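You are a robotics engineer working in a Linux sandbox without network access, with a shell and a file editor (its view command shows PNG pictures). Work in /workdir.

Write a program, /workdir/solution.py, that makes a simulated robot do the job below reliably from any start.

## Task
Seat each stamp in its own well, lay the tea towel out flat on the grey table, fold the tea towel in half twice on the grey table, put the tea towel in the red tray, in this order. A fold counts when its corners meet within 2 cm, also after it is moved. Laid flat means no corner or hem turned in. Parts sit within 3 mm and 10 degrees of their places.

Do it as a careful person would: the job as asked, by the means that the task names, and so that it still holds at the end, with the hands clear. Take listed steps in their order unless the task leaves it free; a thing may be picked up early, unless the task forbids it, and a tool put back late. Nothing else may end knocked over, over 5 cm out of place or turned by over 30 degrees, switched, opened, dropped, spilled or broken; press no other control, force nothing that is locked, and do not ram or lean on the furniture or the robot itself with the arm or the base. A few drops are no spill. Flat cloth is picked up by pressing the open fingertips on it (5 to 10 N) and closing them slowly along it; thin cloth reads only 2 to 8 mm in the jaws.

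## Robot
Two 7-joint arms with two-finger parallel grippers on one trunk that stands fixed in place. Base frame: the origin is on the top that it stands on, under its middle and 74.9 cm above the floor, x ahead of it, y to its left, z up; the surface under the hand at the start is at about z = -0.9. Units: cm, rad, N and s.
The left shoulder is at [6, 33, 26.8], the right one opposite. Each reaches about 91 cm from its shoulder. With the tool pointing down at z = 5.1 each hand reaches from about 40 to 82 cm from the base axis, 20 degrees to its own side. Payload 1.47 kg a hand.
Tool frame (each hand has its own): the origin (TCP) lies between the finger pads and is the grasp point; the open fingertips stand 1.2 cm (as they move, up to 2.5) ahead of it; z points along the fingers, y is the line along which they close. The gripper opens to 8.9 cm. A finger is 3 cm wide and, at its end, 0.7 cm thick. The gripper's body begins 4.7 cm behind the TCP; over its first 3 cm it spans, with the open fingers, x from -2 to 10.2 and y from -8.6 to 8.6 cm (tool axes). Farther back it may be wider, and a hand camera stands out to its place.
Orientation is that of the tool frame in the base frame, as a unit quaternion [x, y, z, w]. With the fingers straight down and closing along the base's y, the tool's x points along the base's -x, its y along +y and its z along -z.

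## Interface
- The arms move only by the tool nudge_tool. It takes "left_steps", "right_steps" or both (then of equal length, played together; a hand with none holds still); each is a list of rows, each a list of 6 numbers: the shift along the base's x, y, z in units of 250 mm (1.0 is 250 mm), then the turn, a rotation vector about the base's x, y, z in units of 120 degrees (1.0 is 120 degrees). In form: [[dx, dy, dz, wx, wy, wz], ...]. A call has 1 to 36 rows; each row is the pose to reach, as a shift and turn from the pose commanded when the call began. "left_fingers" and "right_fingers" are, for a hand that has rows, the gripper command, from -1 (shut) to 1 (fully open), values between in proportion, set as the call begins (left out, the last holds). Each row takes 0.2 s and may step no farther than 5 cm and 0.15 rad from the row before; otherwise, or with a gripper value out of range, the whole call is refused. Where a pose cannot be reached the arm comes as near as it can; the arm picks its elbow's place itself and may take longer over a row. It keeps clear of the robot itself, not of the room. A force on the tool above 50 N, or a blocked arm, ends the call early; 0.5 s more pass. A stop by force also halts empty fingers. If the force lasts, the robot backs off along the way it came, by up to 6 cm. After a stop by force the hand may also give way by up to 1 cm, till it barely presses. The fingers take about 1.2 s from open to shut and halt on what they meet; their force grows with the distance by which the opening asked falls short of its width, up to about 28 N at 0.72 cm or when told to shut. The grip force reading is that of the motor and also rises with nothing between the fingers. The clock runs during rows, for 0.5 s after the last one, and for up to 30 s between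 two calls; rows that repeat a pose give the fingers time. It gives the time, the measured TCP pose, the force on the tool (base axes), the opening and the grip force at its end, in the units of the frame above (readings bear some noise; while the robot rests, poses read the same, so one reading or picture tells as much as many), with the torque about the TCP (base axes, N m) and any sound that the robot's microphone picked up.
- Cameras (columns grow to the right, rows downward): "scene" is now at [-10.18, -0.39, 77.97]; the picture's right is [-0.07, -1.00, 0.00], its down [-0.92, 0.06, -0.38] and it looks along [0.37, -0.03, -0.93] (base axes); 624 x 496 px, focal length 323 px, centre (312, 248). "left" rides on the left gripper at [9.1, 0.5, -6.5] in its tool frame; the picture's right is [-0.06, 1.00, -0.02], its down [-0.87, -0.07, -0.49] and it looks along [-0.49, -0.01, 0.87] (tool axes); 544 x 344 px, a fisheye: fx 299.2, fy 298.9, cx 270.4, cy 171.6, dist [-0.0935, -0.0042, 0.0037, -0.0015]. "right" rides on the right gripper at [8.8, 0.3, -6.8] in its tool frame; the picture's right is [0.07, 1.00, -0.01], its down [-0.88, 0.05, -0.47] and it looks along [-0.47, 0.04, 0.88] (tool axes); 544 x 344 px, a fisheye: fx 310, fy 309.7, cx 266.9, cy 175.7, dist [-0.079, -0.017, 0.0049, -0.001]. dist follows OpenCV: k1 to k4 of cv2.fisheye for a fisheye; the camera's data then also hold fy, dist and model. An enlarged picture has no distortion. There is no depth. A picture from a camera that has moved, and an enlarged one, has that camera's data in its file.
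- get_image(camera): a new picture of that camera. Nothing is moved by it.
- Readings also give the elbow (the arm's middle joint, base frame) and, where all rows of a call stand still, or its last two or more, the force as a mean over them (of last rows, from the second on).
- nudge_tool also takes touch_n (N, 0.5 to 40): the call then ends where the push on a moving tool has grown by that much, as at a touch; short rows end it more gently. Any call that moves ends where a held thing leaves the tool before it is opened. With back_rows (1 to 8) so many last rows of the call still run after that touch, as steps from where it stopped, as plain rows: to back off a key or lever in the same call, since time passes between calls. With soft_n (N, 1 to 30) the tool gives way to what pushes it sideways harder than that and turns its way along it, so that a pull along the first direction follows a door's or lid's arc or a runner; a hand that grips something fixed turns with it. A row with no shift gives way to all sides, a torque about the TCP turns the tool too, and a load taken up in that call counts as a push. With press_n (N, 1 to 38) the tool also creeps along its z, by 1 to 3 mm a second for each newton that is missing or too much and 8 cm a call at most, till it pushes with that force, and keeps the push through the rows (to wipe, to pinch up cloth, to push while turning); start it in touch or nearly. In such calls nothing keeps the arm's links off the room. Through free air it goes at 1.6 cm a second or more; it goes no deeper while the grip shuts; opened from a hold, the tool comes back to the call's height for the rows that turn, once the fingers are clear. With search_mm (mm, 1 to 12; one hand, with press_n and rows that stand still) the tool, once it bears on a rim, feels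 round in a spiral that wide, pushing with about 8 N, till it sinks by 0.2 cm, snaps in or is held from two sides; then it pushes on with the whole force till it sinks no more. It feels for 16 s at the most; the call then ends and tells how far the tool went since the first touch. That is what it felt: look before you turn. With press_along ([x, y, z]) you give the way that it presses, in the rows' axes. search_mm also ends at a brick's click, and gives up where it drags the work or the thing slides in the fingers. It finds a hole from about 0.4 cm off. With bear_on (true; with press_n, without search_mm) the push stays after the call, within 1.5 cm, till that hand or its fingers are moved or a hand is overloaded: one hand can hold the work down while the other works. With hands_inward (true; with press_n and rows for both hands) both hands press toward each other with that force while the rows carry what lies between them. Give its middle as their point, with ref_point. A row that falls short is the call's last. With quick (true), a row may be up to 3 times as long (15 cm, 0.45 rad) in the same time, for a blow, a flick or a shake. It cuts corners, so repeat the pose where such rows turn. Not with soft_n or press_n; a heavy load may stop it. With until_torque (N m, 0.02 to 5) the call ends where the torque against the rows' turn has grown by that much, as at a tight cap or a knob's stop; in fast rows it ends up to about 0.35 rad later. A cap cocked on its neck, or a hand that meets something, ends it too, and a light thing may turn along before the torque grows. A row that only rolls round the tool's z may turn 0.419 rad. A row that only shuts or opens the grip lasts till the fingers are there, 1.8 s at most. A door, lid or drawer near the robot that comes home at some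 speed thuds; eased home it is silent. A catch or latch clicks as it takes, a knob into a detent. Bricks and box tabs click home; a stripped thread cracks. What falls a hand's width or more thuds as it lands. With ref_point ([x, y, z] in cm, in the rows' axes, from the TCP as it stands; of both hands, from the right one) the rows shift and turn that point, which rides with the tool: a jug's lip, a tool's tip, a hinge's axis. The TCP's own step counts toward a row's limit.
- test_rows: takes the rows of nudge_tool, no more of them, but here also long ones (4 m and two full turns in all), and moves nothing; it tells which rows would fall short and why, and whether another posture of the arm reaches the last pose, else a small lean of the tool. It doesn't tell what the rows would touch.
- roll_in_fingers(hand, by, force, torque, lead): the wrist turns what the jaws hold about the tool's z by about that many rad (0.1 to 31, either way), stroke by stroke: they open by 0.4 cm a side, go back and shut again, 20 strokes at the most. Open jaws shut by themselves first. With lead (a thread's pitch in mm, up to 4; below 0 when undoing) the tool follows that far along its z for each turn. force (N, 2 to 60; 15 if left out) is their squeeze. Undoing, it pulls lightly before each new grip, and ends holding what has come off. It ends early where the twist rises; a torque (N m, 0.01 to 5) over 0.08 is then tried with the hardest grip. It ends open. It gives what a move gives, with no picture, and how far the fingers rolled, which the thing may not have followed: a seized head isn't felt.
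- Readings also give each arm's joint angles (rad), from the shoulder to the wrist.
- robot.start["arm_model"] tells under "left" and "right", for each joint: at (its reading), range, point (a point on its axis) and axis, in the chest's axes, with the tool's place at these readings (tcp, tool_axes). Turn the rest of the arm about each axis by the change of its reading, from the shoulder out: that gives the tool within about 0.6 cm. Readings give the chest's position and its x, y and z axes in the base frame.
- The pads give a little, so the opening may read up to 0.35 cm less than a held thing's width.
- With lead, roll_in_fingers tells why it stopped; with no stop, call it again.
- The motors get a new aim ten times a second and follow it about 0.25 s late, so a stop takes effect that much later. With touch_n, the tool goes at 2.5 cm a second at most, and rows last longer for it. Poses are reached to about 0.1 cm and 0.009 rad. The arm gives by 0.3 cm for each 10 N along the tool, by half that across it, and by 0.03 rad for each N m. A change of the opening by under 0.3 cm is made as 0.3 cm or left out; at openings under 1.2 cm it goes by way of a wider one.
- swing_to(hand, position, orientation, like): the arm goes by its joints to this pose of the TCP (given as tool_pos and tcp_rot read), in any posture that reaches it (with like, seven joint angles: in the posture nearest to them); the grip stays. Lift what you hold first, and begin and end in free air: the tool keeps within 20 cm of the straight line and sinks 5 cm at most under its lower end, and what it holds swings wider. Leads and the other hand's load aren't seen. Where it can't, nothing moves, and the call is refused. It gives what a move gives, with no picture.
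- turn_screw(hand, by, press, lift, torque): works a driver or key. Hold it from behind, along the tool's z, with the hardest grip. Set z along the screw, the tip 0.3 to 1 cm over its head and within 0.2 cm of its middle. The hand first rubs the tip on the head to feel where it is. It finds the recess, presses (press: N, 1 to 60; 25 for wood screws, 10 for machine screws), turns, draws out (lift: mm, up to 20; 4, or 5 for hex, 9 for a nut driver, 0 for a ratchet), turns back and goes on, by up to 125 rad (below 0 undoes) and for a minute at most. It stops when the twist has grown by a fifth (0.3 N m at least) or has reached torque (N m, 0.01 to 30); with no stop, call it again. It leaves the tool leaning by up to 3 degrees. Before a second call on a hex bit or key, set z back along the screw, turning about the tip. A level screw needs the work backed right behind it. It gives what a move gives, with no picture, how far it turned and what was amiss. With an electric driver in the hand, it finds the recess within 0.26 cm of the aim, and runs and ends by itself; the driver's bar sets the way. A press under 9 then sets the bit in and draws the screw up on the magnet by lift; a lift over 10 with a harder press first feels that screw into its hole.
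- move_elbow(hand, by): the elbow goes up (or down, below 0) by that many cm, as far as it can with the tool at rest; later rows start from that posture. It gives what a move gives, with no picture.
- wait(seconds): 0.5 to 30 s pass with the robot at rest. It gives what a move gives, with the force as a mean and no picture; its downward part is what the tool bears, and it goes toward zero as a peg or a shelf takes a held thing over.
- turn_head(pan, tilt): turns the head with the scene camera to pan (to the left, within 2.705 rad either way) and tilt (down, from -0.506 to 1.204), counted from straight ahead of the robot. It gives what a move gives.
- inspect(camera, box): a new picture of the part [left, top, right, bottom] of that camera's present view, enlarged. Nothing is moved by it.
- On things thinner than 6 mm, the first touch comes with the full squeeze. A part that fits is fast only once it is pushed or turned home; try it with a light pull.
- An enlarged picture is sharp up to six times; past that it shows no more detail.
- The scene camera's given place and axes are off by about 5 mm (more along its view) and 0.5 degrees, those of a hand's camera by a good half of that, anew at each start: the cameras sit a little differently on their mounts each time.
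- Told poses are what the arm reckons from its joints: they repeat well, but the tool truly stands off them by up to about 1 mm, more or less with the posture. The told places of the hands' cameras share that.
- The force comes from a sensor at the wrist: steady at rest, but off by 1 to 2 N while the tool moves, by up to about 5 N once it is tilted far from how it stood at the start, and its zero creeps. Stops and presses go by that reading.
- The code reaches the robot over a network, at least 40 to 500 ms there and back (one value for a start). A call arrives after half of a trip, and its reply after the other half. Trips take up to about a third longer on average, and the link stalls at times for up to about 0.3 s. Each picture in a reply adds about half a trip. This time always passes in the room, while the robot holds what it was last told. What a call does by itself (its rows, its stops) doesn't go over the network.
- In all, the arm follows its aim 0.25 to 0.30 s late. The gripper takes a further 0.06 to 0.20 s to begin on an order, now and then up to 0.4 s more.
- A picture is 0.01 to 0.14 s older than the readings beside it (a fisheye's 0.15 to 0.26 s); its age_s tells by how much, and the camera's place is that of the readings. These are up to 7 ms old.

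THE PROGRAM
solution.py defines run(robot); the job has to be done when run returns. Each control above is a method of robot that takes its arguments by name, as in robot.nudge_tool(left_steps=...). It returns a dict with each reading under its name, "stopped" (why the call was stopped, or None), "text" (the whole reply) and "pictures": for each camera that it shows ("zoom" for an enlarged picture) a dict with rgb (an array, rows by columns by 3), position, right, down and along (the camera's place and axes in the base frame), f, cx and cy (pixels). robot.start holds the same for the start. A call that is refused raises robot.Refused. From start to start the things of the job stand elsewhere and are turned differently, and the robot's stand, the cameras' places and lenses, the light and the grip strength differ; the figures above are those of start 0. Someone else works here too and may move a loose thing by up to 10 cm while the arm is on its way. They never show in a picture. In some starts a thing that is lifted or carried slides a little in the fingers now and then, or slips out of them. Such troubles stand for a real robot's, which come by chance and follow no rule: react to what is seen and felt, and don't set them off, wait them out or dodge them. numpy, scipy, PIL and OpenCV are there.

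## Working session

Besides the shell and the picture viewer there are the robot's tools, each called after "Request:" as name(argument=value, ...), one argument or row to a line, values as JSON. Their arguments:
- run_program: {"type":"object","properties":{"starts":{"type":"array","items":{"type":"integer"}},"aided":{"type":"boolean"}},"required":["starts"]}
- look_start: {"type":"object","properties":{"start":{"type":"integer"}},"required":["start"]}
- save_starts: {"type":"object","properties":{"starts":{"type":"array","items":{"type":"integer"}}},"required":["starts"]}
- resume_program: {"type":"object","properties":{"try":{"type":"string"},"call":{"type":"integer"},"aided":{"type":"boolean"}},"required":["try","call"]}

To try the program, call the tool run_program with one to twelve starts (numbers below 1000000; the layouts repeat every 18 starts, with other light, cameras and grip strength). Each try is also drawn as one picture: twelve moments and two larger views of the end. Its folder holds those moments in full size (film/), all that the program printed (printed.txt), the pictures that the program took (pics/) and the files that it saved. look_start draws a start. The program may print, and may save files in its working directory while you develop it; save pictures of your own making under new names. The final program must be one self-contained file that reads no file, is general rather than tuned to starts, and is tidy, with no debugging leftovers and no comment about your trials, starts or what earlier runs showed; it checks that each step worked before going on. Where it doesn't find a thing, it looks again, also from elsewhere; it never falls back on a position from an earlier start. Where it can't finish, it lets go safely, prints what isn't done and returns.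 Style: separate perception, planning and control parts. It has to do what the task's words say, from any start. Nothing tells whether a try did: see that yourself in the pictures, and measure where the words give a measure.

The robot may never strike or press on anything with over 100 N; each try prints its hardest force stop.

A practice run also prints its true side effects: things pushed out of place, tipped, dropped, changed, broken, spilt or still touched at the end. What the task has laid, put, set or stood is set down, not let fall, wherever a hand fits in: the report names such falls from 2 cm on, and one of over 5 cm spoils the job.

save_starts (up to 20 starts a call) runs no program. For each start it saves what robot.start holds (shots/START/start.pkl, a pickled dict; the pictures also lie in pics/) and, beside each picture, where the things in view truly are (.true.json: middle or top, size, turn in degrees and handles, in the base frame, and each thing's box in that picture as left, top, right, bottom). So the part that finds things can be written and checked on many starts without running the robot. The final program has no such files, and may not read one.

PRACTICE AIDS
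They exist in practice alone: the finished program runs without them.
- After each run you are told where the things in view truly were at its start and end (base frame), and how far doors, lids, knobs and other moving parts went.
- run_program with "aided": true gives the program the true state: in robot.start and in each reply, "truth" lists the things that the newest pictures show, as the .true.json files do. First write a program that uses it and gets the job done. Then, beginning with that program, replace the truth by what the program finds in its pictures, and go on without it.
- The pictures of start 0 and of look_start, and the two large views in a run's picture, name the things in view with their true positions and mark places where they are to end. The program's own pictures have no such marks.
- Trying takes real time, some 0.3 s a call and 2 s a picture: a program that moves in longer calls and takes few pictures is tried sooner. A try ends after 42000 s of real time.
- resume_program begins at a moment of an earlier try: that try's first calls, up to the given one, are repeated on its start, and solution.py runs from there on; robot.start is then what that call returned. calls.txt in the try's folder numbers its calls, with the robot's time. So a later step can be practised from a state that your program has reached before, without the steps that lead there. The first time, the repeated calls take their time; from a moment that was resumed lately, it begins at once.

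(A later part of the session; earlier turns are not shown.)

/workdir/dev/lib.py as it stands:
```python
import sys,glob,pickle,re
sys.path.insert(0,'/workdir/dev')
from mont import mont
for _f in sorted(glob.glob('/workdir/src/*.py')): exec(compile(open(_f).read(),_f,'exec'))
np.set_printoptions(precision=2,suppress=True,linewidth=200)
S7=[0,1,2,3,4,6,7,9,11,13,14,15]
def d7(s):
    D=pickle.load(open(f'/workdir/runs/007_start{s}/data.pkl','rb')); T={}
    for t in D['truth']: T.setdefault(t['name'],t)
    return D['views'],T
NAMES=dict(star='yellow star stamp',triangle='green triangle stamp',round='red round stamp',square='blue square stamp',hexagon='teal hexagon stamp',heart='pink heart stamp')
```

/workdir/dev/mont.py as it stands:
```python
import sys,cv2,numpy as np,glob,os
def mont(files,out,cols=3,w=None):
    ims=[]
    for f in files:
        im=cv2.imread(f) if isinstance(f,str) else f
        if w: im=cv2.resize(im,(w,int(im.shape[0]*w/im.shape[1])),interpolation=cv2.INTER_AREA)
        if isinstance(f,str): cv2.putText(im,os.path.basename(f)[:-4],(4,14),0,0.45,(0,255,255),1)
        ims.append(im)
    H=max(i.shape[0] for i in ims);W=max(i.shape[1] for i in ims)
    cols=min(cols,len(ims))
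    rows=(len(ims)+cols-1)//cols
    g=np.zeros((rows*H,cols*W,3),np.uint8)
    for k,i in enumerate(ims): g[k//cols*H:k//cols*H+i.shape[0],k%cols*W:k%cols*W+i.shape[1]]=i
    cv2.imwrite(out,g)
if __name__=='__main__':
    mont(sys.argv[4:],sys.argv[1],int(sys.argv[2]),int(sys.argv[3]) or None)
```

```bash
cd /workdir && cat src/a_base.py src/z_run.py
```

```text
"""Seat the stamps, then lay out, fold twice and put away the tea towel.

Units are cm, rad and N in the robot's base frame. The file has four parts: geometry and
control, perception, planning, and the steps of the job.
"""
from collections import namedtuple
from contextlib import suppress
from copy import copy

import cv2
import numpy as np
from scipy import ndimage as ndi
from scipy.optimize import least_squares, linear_sum_assignment
from scipy.spatial.transform import Rotation

HANDS = ("left", "right")
SIDE = {"left": 1, "right": -1}
OTHER = {"left": "right", "right": "left"}
SHOULDER = {"left": np.array([6.0, 33.0]), "right": np.array([6.0, -33.0])}
FULL_OPENING = 8.9
TIP = 2.55            # the nearly shut fingertips stand this far ahead of the TCP
ELBOW_RADIUS = 5.5
ELBOW_LIMIT = 3.13    # folded farther, the arm swings its elbow out by itself
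LONGEST_STRETCH = 64.2
UP = np.array([0.0, 0.0, 1.0])
# Balls that cover a hand with its camera: x, y, z in the tool frame, and the radius.
HAND_BALLS = np.array([[9, 0, -7, 3.5], [0, 3.5, -8, 4.5], [0, -3.5, -8, 4.5], [0, 0, -16, 5.5], [0, 0, -25, 5.5]])


class Setback(Exception):
    """A step did not work out; the caller looks again and retries or gives up."""


# ======================================================================================
# Geometry
# ======================================================================================

def wrap(angle, period=2 * np.pi):
    return (angle + period / 2) % period - period / 2


def norm(v):
    return np.linalg.norm(v, axis=-1)


def unit(v):
    v = np.asarray(v, float)
    return v / np.maximum(norm(v), 1e-9)[..., None]


def cross(a, b):
    return a[..., 0] * b[..., 1] - a[..., 1] * b[..., 0]


def heading(v):
    return np.arctan2(v[1], v[0])


def direction(angle):
    return np.stack([np.cos(angle), np.sin(angle)], -1)


def turned(v, angle):
    c, s = np.cos(angle), np.sin(angle)
    return np.asarray(v, float) @ np.array([[c, s], [-s, c]])


def at(p, z):
    """The point or points p at the height z."""
    p = np.asarray(p, float)[..., :2]
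    return np.concatenate([p, np.full(p.shape[:-1] + (1,), z)], -1)


def leaning(lean):
    """The rotation that swings a downward axis toward the level vector lean, by its length."""
    return Rotation.from_rotvec([lean[1], -lean[0], 0.0]).as_matrix()


def tool_axes(yaw, lean=(0.0, 0.0)):
    """Fingers down, the camera's side toward yaw, and then leant."""
    c, s = np.cos(yaw), np.sin(yaw)
    return leaning(lean) @ np.array([[c, s, 0.0], [s, -c, 0.0], [0.0, 0.0, -1.0]])


def yaw_and_lean(axes):
    z = axes[:, 2]
    lean = unit(z[:2]) * np.arctan2(norm(z[:2]), -z[2])
    return heading(leaning(-lean) @ axes[:, 0]), lean


def tip_ahead(opening):
    """How far the fingertips stand ahead of the TCP."""
    return np.interp(opening, (3, 4, 6, FULL_OPENING), (TIP, 2.48, 2.15, 1.29))


def azimuth(hand, p):
    return heading(np.asarray(p[:2]) - SHOULDER[hand])


def reach_lean(hand, p):
    """The lean that keeps the arm off its own base when near, and off its full length when far."""
    out = p[..., :2] - SHOULDER[hand]
    nearest = np.interp(p[..., 2], (5, 17), (24, 30))
    farthest = 7.6 + np.sqrt(62.5 ** 2 - np.minimum(p[..., 2] - 2, 58) ** 2)
    return unit(out) * (norm(out) - np.clip(norm(out), nearest, farthest))[..., None] / 24


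def arm_stretch(hand, tips, along):
    """How far the wrist is from the shoulder while the fingers point along that axis."""
    back = at(SHOULDER[hand], 26.8) - tips + (24.7 + TIP) * along
    return np.hypot(back @ along, norm(np.cross(back, along)) - 7.6)


class Line(namedtuple("Line", "point normal")):
    """A line on the table, with the side that counts as positive."""

    def distance(self, points):
        return (np.asarray(points)[..., :2] - self.point) @ self.normal

    def x_at(self, y):
        return self.point[0] - (y - self.point[1]) * self.normal[1] / self.normal[0]


# ======================================================================================
# Control
# ======================================================================================

Pose = namedtuple("Pose", "position yaw lean", defaults=(None, (0.0, 0.0)))


def exact_pose(hand, position, axes):
    """The pose that gives the tool just these axes, whatever lean its reach would add."""
    yaw, lean = yaw_and_lean(axes)
    return Pose(position, yaw, lean - reach_lean(hand, position))


class Linkage:
    """One arm's joints, to foresee where its elbow goes."""

    def __init__(self, model, chest):
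        self.model = {key: np.array(model[key], float) for key in ("at", "point", "axis", "tcp", "tool_axes")}
        self.chest = np.array(chest, float)

    def _pose(self, joints):
        """The tool's position and axes, the Jacobian (m and rad) and the elbow."""
        model, turn, origin, points, axes = self.model, np.eye(3), self.chest, [], []
        turns = Rotation.from_rotvec(model["axis"] * (joints - model["at"])[:, None]).as_matrix()
        for point, axis, own in zip(model["point"], model["axis"], turns):
            points.append(origin + turn @ point)
            axes.append(turn @ axis)
            origin, turn = origin + turn @ (point - own @ point), turn @ own
        tcp = origin + turn @ model["tcp"]
        jacobian = np.c_[np.cross(axes, tcp - np.array(points)) / 100, axes].T
        return tcp, turn @ model["tool_axes"].T, jacobian, points[3]

    def follow(self, joints, rows, free=1.0):
        """The joints and the elbow at each row, as the free joints make the least moves."""
        postures, elbows = [], []
        for position, axes in rows:
            for share in (0.5, 1.0, 1.0):
                tcp, now, jacobian, elbow = self._pose(joints)
                jacobian = jacobian * free
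                error = np.r_[(position - tcp) / 100, Rotation.from_matrix(axes @ now.T).as_rotvec()]
                move = jacobian.T @ np.linalg.solve(jacobian @ jacobian.T + 1e-4 * np.eye(6), error)
                joints = joints + share * move / max(1.0, norm(move) / 0.6)
            postures.append(joints)
            elbows.append(elbow)
        return np.array(postures), np.array(elbows)

    def swivelled(self, joints, row, twist):
        """The posture for the same pose of the tool in which the third joint reads twist."""
        q = joints
        guess = np.array([q[0] + q[2] - twist, q[1] * np.cos(q[2]), twist, q[3], 0.0, q[5], q[6] + q[4] * np.cos(q[5])])
        return self.follow(guess, [row] * 3, np.arange(7) != 2)[0][-1]


class Arms:
    """Moves the hands through lists of poses and keeps the newest readings."""

    def __init__(self, robot):
        self.robot = robot
        self.readings = robot.start
        self.linkages = {hand: Linkage(robot.start["arm_model"][hand], robot.start["chest position"])
                         for hand in HANDS}
        self.wall = None      # the line behind the robot that the elbows keep clear of
        self.gripping = set()

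    def call(self, name, **arguments):
        try:
            reply = getattr(self.robot, name)(**arguments)
        except self.robot.Refused as refusal:
            raise Setback(str(refusal)) from refusal
        if "left_tool_pos" in reply:
            self.readings = reply
        return reply

    def position(self, hand):
        return np.array(self.readings[hand + "_tool_pos"], float)

    def axes(self, hand):
        return Rotation.from_quat(self.readings[hand + "_tcp_rot"]).as_matrix()

    def yaw(self, hand):
        return yaw_and_lean(self.axes(hand))[0]

    def joints(self, hand):
        return np.array(self.readings[hand + "_joint angles"], float)

    def opening(self, hand):
        return self.readings[hand + "_grip_width"]

    def squeeze(self, hand):
        return self.readings[hand + "_grasp_force"]

    def force(self, hand):
        return np.array(self.readings[hand + "_wrist_force"], float)

    def span(self):
        return norm(self.position("left") - self.position("right"))

    def _state(self, hand):
        """Position, lean and yaw in one vector; the yaw counts the turns of the wrist."""
        p = self.position(hand)
        yaw, lean = yaw_and_lean(self.axes(hand))
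        wound = azimuth(hand, p) + SIDE[hand] * self.joints(hand)[6]
        return np.r_[p, lean - reach_lean(hand, p), wound + wrap(yaw - wound)]

    def _rows(self, routes, step):
        """Cut routes into short rows; the hands pass their poses at the same time."""
        rows = {hand: [self._state(hand)] for hand in routes}
        for poses in zip(*routes.values()):
            legs, effort, shares = {}, np.full(40, 1e-6), np.linspace(0, 1, 41)
            for hand, pose in zip(routes, poses):
                last, ahead = rows[hand][-1], azimuth(hand, pose.position)
                yaw = last[5] if pose.yaw is None else ahead + wrap(pose.yaw - ahead)
                legs[hand] = np.r_[pose.position, pose.lean, yaw] - last
                fine = last + np.outer(shares, legs[hand])
                fine[:, 3:5] += reach_lean(hand, fine)
                steps = np.diff(fine, axis=0)
                effort = np.max([effort, norm(steps[:, :3]) / step, norm(steps[:, 3:]) / 0.13], 0)
            effort = np.r_[0, np.cumsum(effort)]
            shares = np.interp(np.linspace(0, effort[-1], 2 + int(effort[-1]))[1:], effort, shares)
            for hand, leg in legs.items():
                rows[hand] += list(rows[hand][-1] + np.outer(shares, leg))
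        return {hand: [(r[:3], tool_axes(r[5], r[3:5] + reach_lean(hand, r))) for r in rows[hand]] for hand in rows}

    def _mind_elbow(self, hand, rows):
        """Change the arm's posture first if it has drifted or would bring the elbow near the wall."""
        linkage, joints = self.linkages[hand], self.joints(hand)
        enough = min(ELBOW_RADIUS + 3, self.wall.distance(self.readings[hand + "_elbow"]) - 0.7)

        def room(start):
            postures, elbows = linkage.follow(start, rows[1:])
            if postures[:, 3].max() > max(ELBOW_LIMIT, joints[3] + 0.01):
                return 0.0
            return min(self.wall.distance(elbows).min(), ELBOW_RADIUS + 3)

        present = room(joints)
        drifted = abs(joints[2]) > 0.7 and hand not in self.gripping and self.position(hand)[2] > 10
        if present >= enough and not drifted:
            return
        postures = [linkage.swivelled(joints, rows[0], twist) for twist in (0.0, -0.5, 0.5)]
        rooms = [room(posture) for posture in postures]
        if max(rooms + [present]) < min(enough, ELBOW_RADIUS + 1.5):
            raise Setback(f"the {hand} elbow has no room")
        if max(rooms) >= present + (0.0 if drifted else 0.5):
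            self.call("swing_to", hand=hand, position=self.position(hand).tolist(),
                      orientation=list(self.readings[hand + "_tcp_rot"]), like=postures[np.argmax(rooms)].tolist())

    def _mind_hands(self, rows):
        """Refuse rows that bring the two hands together."""
        left, right = (np.array([p + HAND_BALLS[:, :3] @ axes.T
                                 for p, axes in rows.get(hand, [(self.position(hand), self.axes(hand))])])
                       for hand in HANDS)
        gaps = (norm(left[:, :, None] - right[:, None]) - HAND_BALLS[:, 3:] - HAND_BALLS[:, 3]).min((1, 2))
        if gaps.min() < min(1.5, gaps[0] - 0.2):
            raise Setback("the hands would meet")

    def move(self, routes, step=4.5, opening=None, **options):
        """Take each hand through its pose or poses. Tells whether a touch ended the move."""
        routes = {hand: [r] if isinstance(r, Pose) else r for hand, r in routes.items()}
        rows = self._rows(routes, step)
        self._mind_hands(rows)
        for hand in rows if self.wall else ():
            self._mind_elbow(hand, rows[hand])
        while any(len(r) > 1 for r in rows.values()):
            steps = {hand: np.array([np.r_[(p - r[0][0]) / 25,
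                                           Rotation.from_matrix(m @ r[0][1].T).as_rotvec() / np.radians(120)]
                                     for p, m in r[1:37]]) for hand, r in rows.items()}
            count = min(np.argmax(np.r_[norm(s[:, 3:]) > 0.98, True]) for s in steps.values())
            stopped = self._nudge({hand: s[:count] for hand, s in steps.items()}, opening, options)
            if not stopped:
                rows = {hand: r[count:] for hand, r in rows.items()}
            elif "left the tool" in stopped and not self.gripping & set(routes):
                return self.move(routes, step, opening, **options)
            elif "touch_n" in options and "left the tool" not in stopped and "blocked" not in stopped:
                return True
            else:
                raise Setback(stopped)
        return False

    def go(self, hand, position, yaw=None, lean=(0.0, 0.0), **options):
        return self.move({hand: Pose(position, yaw, lean)}, **options)

    def shifted(self, hand, offset):
        """The hand's present pose, moved by an offset."""
        state = self._state(hand)
        return Pose(state[:3] + offset, None, state[3:5])

    def shift(self, hands, offset, **options):
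        return self.move({hand: self.shifted(hand, offset) for hand in hands}, **options)

    def stay(self, hands, opening=None, rows=1, **options):
        """Keep the hands where they are, while the fingers move or the tools press."""
        self._nudge({hand: np.zeros((rows, 6)) for hand in hands}, opening, options)

    def _nudge(self, steps, opening, options):
        arguments = {hand + "_steps": s.tolist() for hand, s in steps.items()}
        if opening is not None:
            command = float(np.clip(2 * opening / FULL_OPENING - 1, -1, 1))
            arguments.update({hand + "_fingers": command for hand in steps})
            self.gripping = self.gripping | set(steps) if opening == 0 else self.gripping - set(steps)
        return self.call("nudge_tool", **arguments, **options)["stopped"]



# ======================================================================================
# The job as a whole
# ======================================================================================

STEPS = ("seat the stamps", "lay the towel out flat", "fold it once", "fold it again", "put it in the tray")


class Job:
    def __init__(self, robot):
        self.bench = Bench(robot)
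        self.stamps, self.tray = Stamps(self.bench), Tray(self.bench)
        self.done = 0         # how many of the steps stand done

    def work(self):
        self.bench.get_to_know()
        self.stamps.run()
        spreading, folding = Spreading(self.bench, self.tray), Folding(self.bench, self.tray)
        for attempt in range(8):
            self.done = 1
            try:
                sheet = spreading.run(attempt)
                for step in (folding.first_fold, folding.second_fold, folding.put_in_tray):
                    self.done += 1
                    sheet = step(sheet)
                self.done += 1
                return
            except Setback as setback:
                print(f"Starting over with the towel: {setback}.")
            folding.let_go()
            with suppress(Setback):
                folding.take_from_tray()
        self.done = 1
        raise Setback("the towel could not be folded and put away")

    def check_stamps(self):
        if self.done:
            self.stamps.run()


def run(robot):
    job = Job(robot)
    for part in (job.work, job.tray.put_back, job.check_stamps, job.bench.park):
        try:
            part()
        except Setback as setback:
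            print(f"Gave up: {setback}.")
    print("Not done: " + ", ".join(STEPS[job.done:]) + "." if STEPS[job.done:] else "All steps are done.")
```

```bash
cd /workdir && cat src/h_job.py src/f_plan.py; cat dev/full.py dev/e22.py dev/e21.py dev/st.py
```

```text
# ======================================================================================
# The job: getting to know the workplace
# ======================================================================================

TOUCH_GIVE = 0.1      # how far the arm gives at a light touch


class Bench:
    """The robot at its table, and what it has found out about both."""

    def __init__(self, robot):
        self.arms = Arms(robot)
        self.cameras = Cameras(self.arms)
        self.table = None     # its outline
        self.board = None     # the outline of the board under the stamp holder
        self.z = 0.0          # the table's height

    def over(self, p, height):
        return at(p, self.z + height)

    def park(self, hands=HANDS, aside=30):
        self.arms.move({hand: Pose(self.over((46, aside * SIDE[hand]), 24), 0.6 * SIDE[hand]) for hand in hands})

    def overview(self, camera="scene"):
        return self.cameras.plan(camera, self.over((38, 0), 0), np.array([34, 70]), 0.25)

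    def get_to_know(self):
        self.park()
        plan = self.overview()
        bare = bare_table(plan)
        if plan.area(bare) < 1000:
            raise Setback("the table is not in sight")
        self.table = find_table(plan)
        self.arms.wall = self.table.edge(-1)
        holder = find_holder(plan, (self.table.depth(plan.xy) > 9) & (plan.xy[..., 1] < 10))
        if holder:
            self.board = board_under(holder)
            bare &= self.board.depth(plan.xy) < 0
        spot = free_spot(plan, bare & (plan.xy[..., 0] > 18) & (norm(plan.xy - SHOULDER["right"]) > 22), (28, -14))
        for hand in HANDS:
            own = self.overview(hand)
            where = plan.grown(bare, -3) & own.seen & (own.light > 0.7 * np.median(own.light[bare & own.seen]))
            self.cameras.greys[hand] = tuple(np.median(chroma(own.rgb[where]), 1))
        self._feel_table("right", spot)

    def _feel_table(self, hand, spot):
        arms = self.arms
        arms.move({hand: [Pose(self.over(spot, height), azimuth(hand, spot)) for height in (14, TIP + 1.5)]}, opening=0)
        if not arms.shift([hand], -4 * UP, step=0.2, touch_n=3):
            raise Setback("the table was not felt")
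        self.z = (arms.position(hand) + TIP * arms.axes(hand)[:, 2])[2] + TOUCH_GIVE
        arms.go(hand, self.over(spot, 14), opening=FULL_OPENING)


# ======================================================================================
# The job: the stamps
# ======================================================================================

class Stamps:
    """Seats each stamp in its well, with the right hand."""

    HAND = "right"

    def __init__(self, bench):
        self.bench, self.arms, self.cameras = bench, bench.arms, bench.cameras
        self.holder = None    # its top face
        self.seated = {}      # the faces of the stamps that were seen to sit in their wells

    def run(self):
        if self.holder is None:
            self._measure_holder()
        tries = dict.fromkeys(SHAPES, 0)
        while True:
            stamps, spare = self._survey()
            wells = self._inspect_holder(stamps)
            stamps.update(self.seated)
            waiting = [shape for shape in stamps if shape not in self.seated and tries[shape] < 6]
            if not waiting:
                break
            shape = min(waiting, key=lambda one: (tries[one], *awkwardness(one, stamps, wells, self.holder)))
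            aside = wells.get(shape, stamps[shape])._replace(centre=at(spare, self.holder.centre[2]), lean=np.zeros(2))
            with suppress(Setback):
                hold = self._pick(shape, stamps[shape], wells.get(shape, aside))
                if shape not in wells or not self._seat(hold, wells[shape], knobs_around(shape, stamps), tries[shape]):
                    self._carry(hold, aside, knobs_around(shape, stamps))
            tries[shape] += 1
            self._let_go()
        if len(self.seated) < len(SHAPES):
            raise Setback("not seated: " + ", ".join(shape.name for shape in SHAPES if shape not in self.seated))

    def _view(self, target, distance, slant, reach, cell, yaw=0.0, lean=(0.0, 0.0), opening=FULL_OPENING):
        self.arms.move({self.HAND: viewpoint(self.HAND, target, distance, slant, yaw, lean)}, opening=opening)
        return self.cameras.plan(self.HAND, target, reach, cell)

    def _wide_views(self):
        """Plans of the board and then of the table around it, with the cells that lie on the table."""
        targets = [(38, -35), (30, -35), (48, -15), (48, -52), (28, -12), (25, -52), (42, 8)]
        for target in ([self.bench.board.point(0.2, 0)] if self.bench.board else []) + targets:
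            plan = self._view(self.bench.over(target, 2), 36, 0.36, np.array([19, 23]), 0.1)
            yield plan, self.bench.table.depth(plan.xy) > -1

    def _measure_holder(self):
        """See the wells from all sides; that tells where they are and how the camera sits."""
        for plan, on_table in self._wide_views():
            box = find_holder(plan, on_table)
            if not box:
                continue
            sightings = []
            for distance, yaw, lean in ((25, -1.7, (0, 0)), (22, 0, (0, 0.45)), (19, 0, (0, 0)), (32, 0, (-0.4, 0)),
                                        (22, 0, (0, -0.45)), (25, 1.7, (0, 0))):
                close = self._view(self.bench.over(box.centre, 2), distance, 0.35, 10.5, 0.04, yaw, lean)
                sightings.append((close.view, find_wells(close)))
            if sum(len(wells) > 1 for _, wells in sightings) < 4:
                continue
            error, places, misfit = calibrate(sightings)
            if misfit < 2:
                self.cameras.errors[self.HAND] = error
                self.holder = holder_face(places, sightings, error)
                self.bench.board = board_under(box)
                return
        raise Setback("the stamp holder was not found")

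    def _survey(self):
        """Where the holder and the stamps are now, and a spare place to put one down."""
        stamps, spare = {}, None
        for plan, on_table in self._wide_views():
            if spare is None:
                box = find_holder(plan, on_table)
                if box:
                    self.holder = self.holder._replace(centre=at(box.centre, self.holder.centre[2]), yaw=box.yaw)
                    self.bench.board = board_under(box)
                grey = on_table & plan.seen & (np.abs(plan.yellow + 0.04) < 0.08) & (np.abs(plan.red) < 0.08)
                spare = free_spot(plan, plan.closed(grey, 0.3), self.bench.board.point(0.3, 0), 4.5)
            stamps = {**find_stamps(plan, on_table, self.holder.scale), **stamps}
            if all(shape in stamps or shape in self.seated for shape in SHAPES):
                break
        return stamps, spare

    def _inspect_holder(self, stamps):
        """Look at the holder until each well is seen empty or with its stamp seated. Gives the empty ones."""
        holder, wells, sightings = self.holder, {}, {shape: [] for shape in SHAPES}
        height = (BASE_HEIGHT - WELL_DEPTH) * holder.scale
        for yaw, lean in ((0, (0, 0)), (0, (0, 0.45)), (0, (0, -0.45)), (1.5, (0, 0))):
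            plan = self._view(holder.centre, 22 + 2 * yaw, 0.3, 11, 0.04, yaw, lean)
            wells = {**find_wells(plan, holder), **wells}
            self.seated = {shape: face for shape, face in self.seated.items() if shape not in wells}
            for shape in stamps.keys() - wells.keys() - self.seated.keys():
                place = at(stamps[shape].centre, holder.centre[2] + height)
                sightings[shape] += filter(None, [sight_stamp(Plan(plan.view, place, 3.5, 0.03, plan.grey, False), shape)])
                face = locate_stamp(shape, sightings[shape], holder.scale)
                if face and sits_in_well(face, holder):
                    self.seated[shape] = face
            if len(wells) + len(self.seated) == len(SHAPES):
                break
        return wells

    def _pick(self, shape, stamp, goal):
        """Look at the stamp from above and from the side, and take it by its knob."""
        arms, hand, scale = self.arms, self.HAND, self.holder.scale
        hold, stamp = plan_hold(hand, shape, stamp._replace(lean=np.zeros(2)), goal)
        above = sight_stamp(self._view(stamp.centre, 16, 0.2, 3.5, 0.02, hold.pose(stamp).yaw, opening=3.4), shape)
        if above is None:
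            raise Setback("the stamp has gone")
        seen = fit_face(shape, [above], match_face(shape, above, scale, PLAY, 0.5), PLAY, height=0.5, lean=0.1)
        hold, seen = plan_hold(hand, shape, seen._replace(lean=np.zeros(2)), goal)
        arms.move({hand: hold.pose(seen, 3.6)})
        stamp = locate_stamp(shape, [above, sight_stamp(self.cameras.plan(hand, seen.centre, 3.2, 0.02), shape)], scale)
        if stamp is None:
            raise Setback("the stamp has moved")
        hold, stamp = plan_hold(hand, shape, stamp, goal)
        arms.move({hand: hold.pose(stamp, 2.9)}, step=2, opening=2.9)
        if arms.move({hand: hold.pose(stamp)}, step=0.5, touch_n=5):
            if (self._held_face(hold).centre - stamp.centre) @ stamp.up > 0.8:
                raise Setback("the fingers met something")
        arms.stay([hand], 0)
        self._check_hold()
        return hold

    def _check_hold(self):
        if not 0.9 < self.arms.opening(self.HAND) < 2.2:
            raise Setback("the stamp is not in the fingers")

    def _held_face(self, hold):
        return hold.face(self.arms.position(self.HAND), self.arms.axes(self.HAND), self.holder.scale)

    def _carry(self, hold, goal, knobs):
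        """Take the stamp to just over the goal, as low as the other stamps allow."""
        start, rise = self._held_face(hold), BASE_HEIGHT * goal.scale + 1.3
        turn = low_detour(start.centre[:2], goal.centre[:2], knobs)
        z = max(goal.centre[2] + rise + (KNOB_HEIGHT * goal.scale if turn is None else 0), start.centre[2] + 1.2)
        way = [start._replace(centre=at(start.centre, z), lean=goal.lean), goal._replace(centre=at(goal.centre, z))]
        if turn is not None:
            way.insert(1, goal._replace(centre=at(turn, z)))
        self.arms.move({self.HAND: [hold.pose(start, 1.0)] + [hold.pose(face) for face in way] + [hold.pose(goal, rise)]},
                       step=1.8)
        self._check_hold()

    def _seat(self, hold, well, knobs, earlier_tries):
        """Lower the stamp into its well, feeling for it if it lands on the rim. Tells whether it went in."""
        def depth():
            return BASE_HEIGHT * well.scale - (self._held_face(hold).centre - well.centre) @ well.up

        self._carry(hold, well, knobs)
        self.arms.move({self.HAND: hold.pose(well, -0.3)}, step=0.25, touch_n=3)
        touched = depth()
        if touched < 0.52 + 0.1 * earlier_tries:
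            self.arms.stay([self.HAND], rows=2, press_n=6, search_mm=4, press_along=[0, 0, -1])
        return depth() > min(0.52, touched + 0.35)

    def _let_go(self):
        """Set down what is still held, open and rise."""
        arms, hand = self.arms, self.HAND
        if hand in arms.gripping and arms.opening(hand) > 0.5 and arms.force(hand)[2] < 1.5:
            with suppress(Setback):
                arms.shift([hand], -7 * UP, step=0.3, touch_n=3)
        arms.stay([hand], 2.8)
        arms.shift([hand], 4 * UP, step=2)


# ======================================================================================
# Planning
# ======================================================================================

CAMERA = np.array([9.0, 0.0, -6.7])       # about where a hand's camera sits in its tool frame
GRASP_HEIGHT = TIP + 0.55                 # of the TCP over a stamp's face


def viewpoint(hand, target, distance, slant, yaw=0.0, lean=(0.0, 0.0)):
    """The pose from which the hand's camera sees the target, slant rad off the fingers' direction."""
    sight = CAMERA + distance * np.array([-np.sin(slant), 0.0, np.cos(slant)])
    position = target - tool_axes(yaw, lean) @ sight
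    for _ in range(6):
        position = (position + target - tool_axes(yaw, lean + reach_lean(hand, position)) @ sight) / 2
    return Pose(position, yaw, lean)


def free_spot(plan, free, near, enough=6.0):
    """A point with free table all around it, close to near."""
    room = ndi.distance_transform_edt(np.pad(free, 1))[1:-1, 1:-1] * plan.cell
    room = np.minimum(room, enough) - 0.1 * norm(plan.xy - near)
    return plan.xy[np.unravel_index(room.argmax(), room.shape)]


class Hold(namedtuple("Hold", "hand offset axes")):
    """The tool's position and axes as seen from the face of the stamp that it holds."""

    def pose(self, face, rise=0.0):
        """The tool's pose that has the stamp at face, or so much above it."""
        return exact_pose(self.hand, face.centre + face.axes @ (self.offset + rise * UP), face.axes @ self.axes)

    def face(self, position, axes, scale):
        """Where the stamp is while the tool stands so."""
        own = axes @ self.axes.T
        return Face(position - own @ self.offset, *yaw_and_lean(own * (1, -1, -1)), scale, 0.0)


def plan_hold(hand, shape, stamp, goal):
    """A hold that turns the wrist least and leaves the arm room at both ends, and which like yaw counts."""
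    turn = wrap(goal.yaw - stamp.yaw, shape.period)
    yaw = turn - np.clip(turn, -1.9, 1.9)
    needs = []
    for face, own in ((goal, yaw), (stamp, yaw - turn)):
        wanted = reach_lean(hand, at(face.centre[:2] - 24 * face.lean, 9.0))
        needs.append(np.clip(wanted @ direction(own), -0.25, 0.25))
    lean = direction(yaw) * max(needs, key=abs)
    hold = Hold(hand, GRASP_HEIGHT * UP, goal.axes.T @ tool_axes(yaw, goal.lean + lean))
    return hold, stamp._replace(yaw=goal.yaw - turn)


def low_detour(start, goal, knobs):
    """The turning point of a short way that takes a stamp past all knobs, or None."""
    ticks = np.arange(-12, 12.1, 1.0)
    turns = (start + goal) / 2 + np.stack(np.meshgrid(ticks, ticks), -1).reshape(-1, 2)
    turns = turns[turns[:, 0] >= min(start[0], goal[0])]
    shares = np.linspace(0, 1, 30)[:, None, None]
    ways = np.concatenate([start + (turns - start) * shares, goal + (turns - goal) * shares])
    room = np.min([np.full(len(turns), 4.4)] + [norm(ways - knob).min(0) for knob in knobs], 0)
    best = np.argmax(room - 0.02 * (norm(turns - start) + norm(turns - goal)))
    return turns[best] if room[best] > 3.6 else None


def knobs_around(shape, stamps):
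    return [face.centre[:2] for other, face in stamps.items() if other is not shape]


def awkwardness(shape, stamps, wells, holder):
    """Ranks the stamps: first those that can be carried low, and near wells before the far ones hide them."""
    if shape not in wells:
        return 2, norm(stamps[shape].centre - holder.centre)
    hemmed_in = low_detour(stamps[shape].centre[:2], wells[shape].centre[:2], knobs_around(shape, stamps)) is None
    ahead, aside = (wells[shape].centre - holder.centre) @ holder.axes[:, :2]
    return int(hemmed_in), ahead + 0.3 * abs(aside)


# ---- logs for whole runs
def _sb(self, *a):
    Exception.__init__(self, *a); log("SETBACK", *a, [f.name for f in traceback.extract_stack()[-5:-1] if f.name != "g"])
Setback.__init__ = _sb
def wrap_log(cls, name, after=None, before=None):
    f = getattr(cls, name)
    def g(self, *a, **k):
        _S["tag"] = name
        if before: before(self, *a)
        r = f(self, *a, **k)
        if after: after(self, r, *a)
        return r
    setattr(cls, name, g)
def aided(): return bool(_S["truth"])
def spread(s, tag):
    if not aided(): return log(tag)
    s.arms.call("get_image", camera="scene"); t = thing("tea towel"); C = np.array(t["own_corners"])
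    log(tag, "d03 d12 d01 d32", [float(norm(C[i] - C[j]).round(1)) for i, j in ((0, 3), (1, 2), (0, 1), (3, 2))], "all", norm(C - C[:, None]).max().round(1), t["lies_open"], "C", C.tolist(), "yaw", round(s.bench.table.yaw, 3), "z", round(s.bench.z, 2))
def jaws(s, hands, tag, reach=8, ahead=2.0):
    _S["tag"] = tag
    if aided():
        for h in hands: s.cameras.look(h, s.arms.position(h) + ahead * s.arms.axes(h)[:, 2], reach)
def hands_log(s, hands): return [(h[0], (s.arms.position(h) + TIP * s.arms.axes(h)[:, 2]).round(2).tolist(), s.arms.opening(h), s.arms.squeeze(h)) for h in hands]
wrap_log(Bench, "get_to_know", lambda s, r: log("TABLE", round(s.z, 2), s.table))
wrap_log(Stamps, "_pick", lambda s, r, shape, *a: log("PICK", shape.name, s._held_face(r).centre, s.arms.opening("right")))
wrap_log(Stamps, "_seat", lambda s, r, hold, well, *a: log("SEAT", r, s._held_face(hold).centre - well.centre))
def save_state(b):
    with open("state.pkl", "wb") as f: pickle.dump((tuple(b.table), tuple(b.board), b.z, b.cameras.errors, b.cameras.greys), f)
wrap_log(Stamps, "run", lambda s, r: log("STAMPS DONE"))
wrap_log(Stamps, "_measure_holder", lambda s, r: save_state(s.bench))
wrap_log(Towel, "look", lambda s, r, *a: log("LOOK", round(cv2.contourArea(r[0].astype(np.float32))), [(c.tip.round(1).tolist(), round(float(c.score), 2), c.hand[0]) for c in r[1] if c.score > 0.5]))
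wrap_log(Towel, "measure", lambda s, r: log("SHEET", r.corners.astype(float).round(1).tolist(), "sides", r.sides, "skew", round(r.skew, 2), "gaps", r.gaps, "dent", round(r.dent, 2)))
wrap_log(Towel, "pinch", lambda s, r, hands: log("PINCH", r, hands_log(s, hands)))
wrap_log(Spreading, "_stretch", lambda s, r, *a: log("SPAN", round(r, 1)))
wrap_log(Spreading, "_iron", lambda s, r, sheet, c: log("BRUSH", c))
wrap_log(Spreading, "run", lambda s, r, *a: spread(s, "FLAT"))
wrap_log(Tray, "find", lambda s, r: log("TRAY", r.centre, r.size, round(np.degrees(r.yaw), 1), s.load and (s.load.centre - r.centre, s.load.size)))
wrap_log(Tray, "put_back", lambda s, r: spread(s, "HOME"))
wrap_log(Folding, "_scoop", lambda s, r, *a: (log("SCOOP", hands_log(s, HANDS)), spread(s, "scooped"), _S.get("pics") and jaws(s, HANDS, "scooped")), lambda s, sc: log("LEAN", round(sc.lean, 2)))
def seen_log(s, r, stage, expected, end):
    yaw = s.bench.table.yaw
    if not r: return log("HOVER failed", end)
    C = np.array(thing("tea towel")["own_corners"])[:, :2] if aided() else np.zeros((0, 2))
    log("SEEN", end, [(turned(r[h] - expected[h], -yaw).round(1).tolist(), [turned(c - r[h], -yaw).round(1).tolist() for c in C if norm(c - r[h]) < 5]) for h in HANDS])
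wrap_log(Folding, "_corners_seen", seen_log)
wrap_log(Folding, "_release", lambda s, r, *a: (spread(s, "released"), jaws(s, HANDS, "released", 8, 7)), lambda s, *a: (log("FEET", hands_log(s, HANDS)), spread(s, "placed"), jaws(s, HANDS, "placed")))
if hasattr(Folding, "_lay_lip"): wrap_log(Folding, "_lay_lip", lambda s, r, *a: spread(s, "laid"))
wrap_log(Folding, "first_fold", lambda s, r, *a: spread(s, "FOLD1"))
wrap_log(Folding, "second_fold", lambda s, r, *a: spread(s, "FOLD2"))
wrap_log(Folding, "_load", None, lambda s: spread(s, "LOADED"))
_run0 = run
def run(robot):
    try: _run0(robot); log("END")
    except Exception as e: log("END", repr(e), traceback.format_exc()[-700:])
# towel only: calibrate but leave the stamps
def _only(self):
    if self.holder is None: self._measure_holder()
Stamps.run = _only
_sr = Spreading.run
def _sr2(self, k):
    if k >= ROUNDS or _S.get("flat"): raise RuntimeError("enough")
    r = _sr(self, k); _S["flat"] = True
    return r
Spreading.run = _sr2
Folding.take_from_tray = lambda s: None
ROUNDS = 2
# resumed from a flat towel
def run(robot):
    _S["pics"] = True
    try:
        j = Job(robot); b = j.bench
        if STATE:
            t, bo, b.z, b.cameras.errors, b.cameras.greys = pickle.loads(STATE); b.table, b.board = Box(*t), Box(*bo); b.arms.wall = b.table.edge(-1)
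        else: b.get_to_know(); save_state(b)
        f = Folding(b, j.tray); sheet = f.measure()
        for step in (f.first_fold, f.second_fold, f.put_in_tray)[FIRST:]:
            if step == f.put_in_tray: sheet = QUARTERED.facing(sheet)
            sheet = step(sheet)
        log("END")
    except Exception as e: log("END", repr(e), traceback.format_exc()[-700:] if not isinstance(e, Setback) else "")
"""st.py RUNDIR|- FIRST -> dev/state.py"""
import sys
open('dev/state.py','w').write(f"STATE = {open(sys.argv[1]+'/state.pkl','rb').read() if sys.argv[1]!='-' else None!r}\nFIRST = {sys.argv[2]}\n")
```

```bash
cd /workdir && cat dev/ov.py dev/cn.py dev/sl.sh; cat dev/b.sh; ls dev | head -80; PAT='SHEET|SETBACK|FLAT|SCOOP|SEEN|FOLD' sh dev/sl.sh 037 9 | cut -c1-260
```

```text
"""ov.py RUN starts regex cols width [pick]: like vw.py, with the true corners drawn"""
import sys; sys.path.insert(0,'dev')
from lib import *
import vw
ims=[]
for d in vw.dirs(sys.argv[1],sys.argv[2]):
    V=[p for p in vw.load(d) if re.search(sys.argv[3],vw.key(p))]
    if len(sys.argv)>6:
        s=sys.argv[6]; V=V[slice(*[int(x) if x else None for x in s.split(':')])] if ':' in s else [V[int(i)] for i in s.split(',') if -len(V)<=int(i)<len(V)]
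    for p in V:
        v=View(vw.dec(p)); im=v.rgb[...,::-1]; w=int(sys.argv[5]); k=w/im.shape[1]
        im=cv2.resize(im,(w,int(im.shape[0]*k)),interpolation=cv2.INTER_AREA)
        t=p['truth'].get('tea towel')
        if t:
            for i,q in enumerate(v.project(np.array(t['own_corners']))*k):
                if np.abs(q).max()<3000:
                    q=tuple(int(a) for a in q); cv2.circle(im,q,2,(0,0,0),-1); cv2.putText(im,str(i),(q[0]+3,q[1]-3),0,0.45,(0,0,0),1)
        cv2.putText(im,f"s{d.split('start')[1]} {p['n']} {p['cam'][0]} {p['tag']}",(3,12),0,0.42,(255,0,255),1);ims.append(im)
print(len(ims));mont(ims,'out/m.png',int(sys.argv[4]))
"""cn.py RUN s:n,s:n [cols]: crops round the true corners 2,3 (or as given s:n:ij) of a view"""
import sys; sys.path.insert(0,'dev')
from lib import *
import vw
ims=[]
for item in sys.argv[2].split(','):
    s,n,*c=item.split(':')
    p=[p for p in vw.load(vw.dirs(sys.argv[1],s)[0]) if p['n']==int(n)][0]
    v=View(vw.dec(p)); C=np.array(p['truth']['tea towel']['own_corners'])
    for i in map(int,c[0] if c else '32'):
        pl=Plan(v,at(C[i],C[:,2].min()),5,0.05,(0,0),False)
        im=np.ascontiguousarray(pl.rgb.astype(np.uint8)[::-1,::-1,::-1])
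        cv2.circle(im,(100,100),2,(0,0,0),-1)
        cv2.putText(im,f"s{s} {n} c{i} z{C[i,2]-C[:,2].min():.1f}",(3,12),0,0.42,(255,0,255),1); ims.append(im)
mont(ims,'out/m.png',int(sys.argv[3]) if len(sys.argv)>3 else 8)
# sl.sh RUN starts...: short logs
r=$1; shift
for s in "$@"; do echo "== $s"; grep -h "${PAT:-SPAN\|SETBACK\|SHEET\|END\|FLAT\|FOLD\|LOADED\|HOME\|DONE\|HOVER\|BRUSH}" runs/$(printf %03d $r)_start$s/log.txt | sed 's/SHEET \[\[.*\]\] sides/S/; s/ C \[\[.*//; s/ d03 d12 d01 d32//; s/ t=[0-9]*//; s/; the commanded pose is now the measured one//; s/\(\.[0-9]\)[0-9]*/\1/g; s/  */ /g' | cut -c1-150; done
cd /workdir; cat src/*.py dev/dbg.py "$@" > solution.py && python3 dev/names.py solution.py; date
b.sh
cloth.py
cn.py
core.py
dbg.py
dm.py
e1.py
e10.py
e11.py
e12.py
e13.py
e14.py
e15.py
e16.py
e17.py
e2.py
e20.py
e21.py
e22.py
e3.py
e4.py
e5.py
e6.py
e7.py
e8.py
e8lib.py
e9.py
ex.py
f2.py
fit.py
full.py
i_towel_025.py.bak
ik.py
lib.py
mont.py
mv.py
names.py
ov.py
rel.py
rp.py
sl.sh
st.py
state.py
t1.py
t10.py
t11.py
t12.py
t13.py
t14.py
t2.py
t3.py
t4.py
t5.py
t6.py
t7.py
t8.py
t9.py
tab.py
trace.py
vw.py
== 9
```

```bash
cd /workdir && cat dev/vw.py | head -30; sh dev/sl.sh 37 9 | tail -12; python3 dev/ov.py 37 9 measure 3 544 -3:
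```

```text
"""vw.py RUN starts(comma|all) regex(on 'n cam tag stack') cols width [pick e.g. -1 or 0:3]"""
import sys,glob,re,pickle,cv2,numpy as np
sys.path.insert(0,'dev')
from mont import mont
def load(d):
    out=[]
    try:
        with open(d+'/views.pkl','rb') as f:
            while True:
                try: out.append(pickle.load(f))
                except EOFError: break
    except FileNotFoundError: pass
    return out
def dec(p):
    p=dict(p);p['rgb']=cv2.imdecode(p['rgb'],1);return p
def dirs(run,starts='all'):
    ds=sorted(glob.glob(f'runs/{int(run):03d}_*'),key=lambda d:int(re.findall(r'start(\d+)',d)[0]))
    return ds if starts=='all' else [d for s in starts.split(',') for d in ds if re.findall(r'start(\d+)',d)[0]==s]
def key(p): return f"{p['n']} {p['cam']} {p['tag']} {' '.join(p['stack'])}"
if __name__=='__main__':
    ims=[]
    for d in dirs(sys.argv[1],sys.argv[2]):
        V=[p for p in load(d) if re.search(sys.argv[3],key(p))]
        if len(sys.argv)>6:
            s=sys.argv[6]; V=V[slice(*[int(x) if x else None for x in s.split(':')])] if ':' in s else V[int(s):][:1]
        for p in V:
            im=dec(p)['rgb'][...,::-1];w=int(sys.argv[5]);im=cv2.resize(im,(w,im.shape[0]*w//im.shape[1]),interpolation=cv2.INTER_AREA)
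            cv2.putText(im,f"s{d.split('start')[1]} {p['n']} {p['cam'][0]} {p['tag']}",(3,12),0,0.42,(255,0,255),1);ims.append(im)
    print(len(ims));mont(ims,'out/m.png',int(sys.argv[4]))
[253] SPAN 35.0
[264] S [31.4 41.3 29.4 43.5] skew -0.3 gaps [0.9 0.4 0.6 0.2] dent 0.9
[285] S [31. 43.8 30.6 42.8] skew 0.4 gaps [0.6 0.2 0.5 0.0] dent 0.8
[286] FLAT [31.0, 30.7, 42.1, 42.5] all 52.6 0.9
[297] S [31.3 43.0 31.1 43.0] skew 0.4 gaps [0.6 0.2 0.4 0.0] dent 0.4
[346] S [15.5 42.9 15.7 44.3] skew -0.2 gaps [0.1 0.1 0.2 0.5] dent 0.4
[356] S [15.5 43.1 15.7 43.9] skew -0.2 gaps [0.1 0.0 0.2 0.4] dent 0.4
[357] FOLD1 [0.9, 1.5, 42.2, 41.9] all 42.2 0.5
[369] S [43.1 11.1 43.9 18.3] skew 3.5 gaps [2.6 0.6 0.4 0.0] dent 8.3
[369] SETBACK the towel's corners do not meet ['second_fold', '_fold', '_take_far_edge', '_in_shape']
[376] END RuntimeError('enough') Traceback (most recent call last):
 try: _run0(robot); log("END")
3
```

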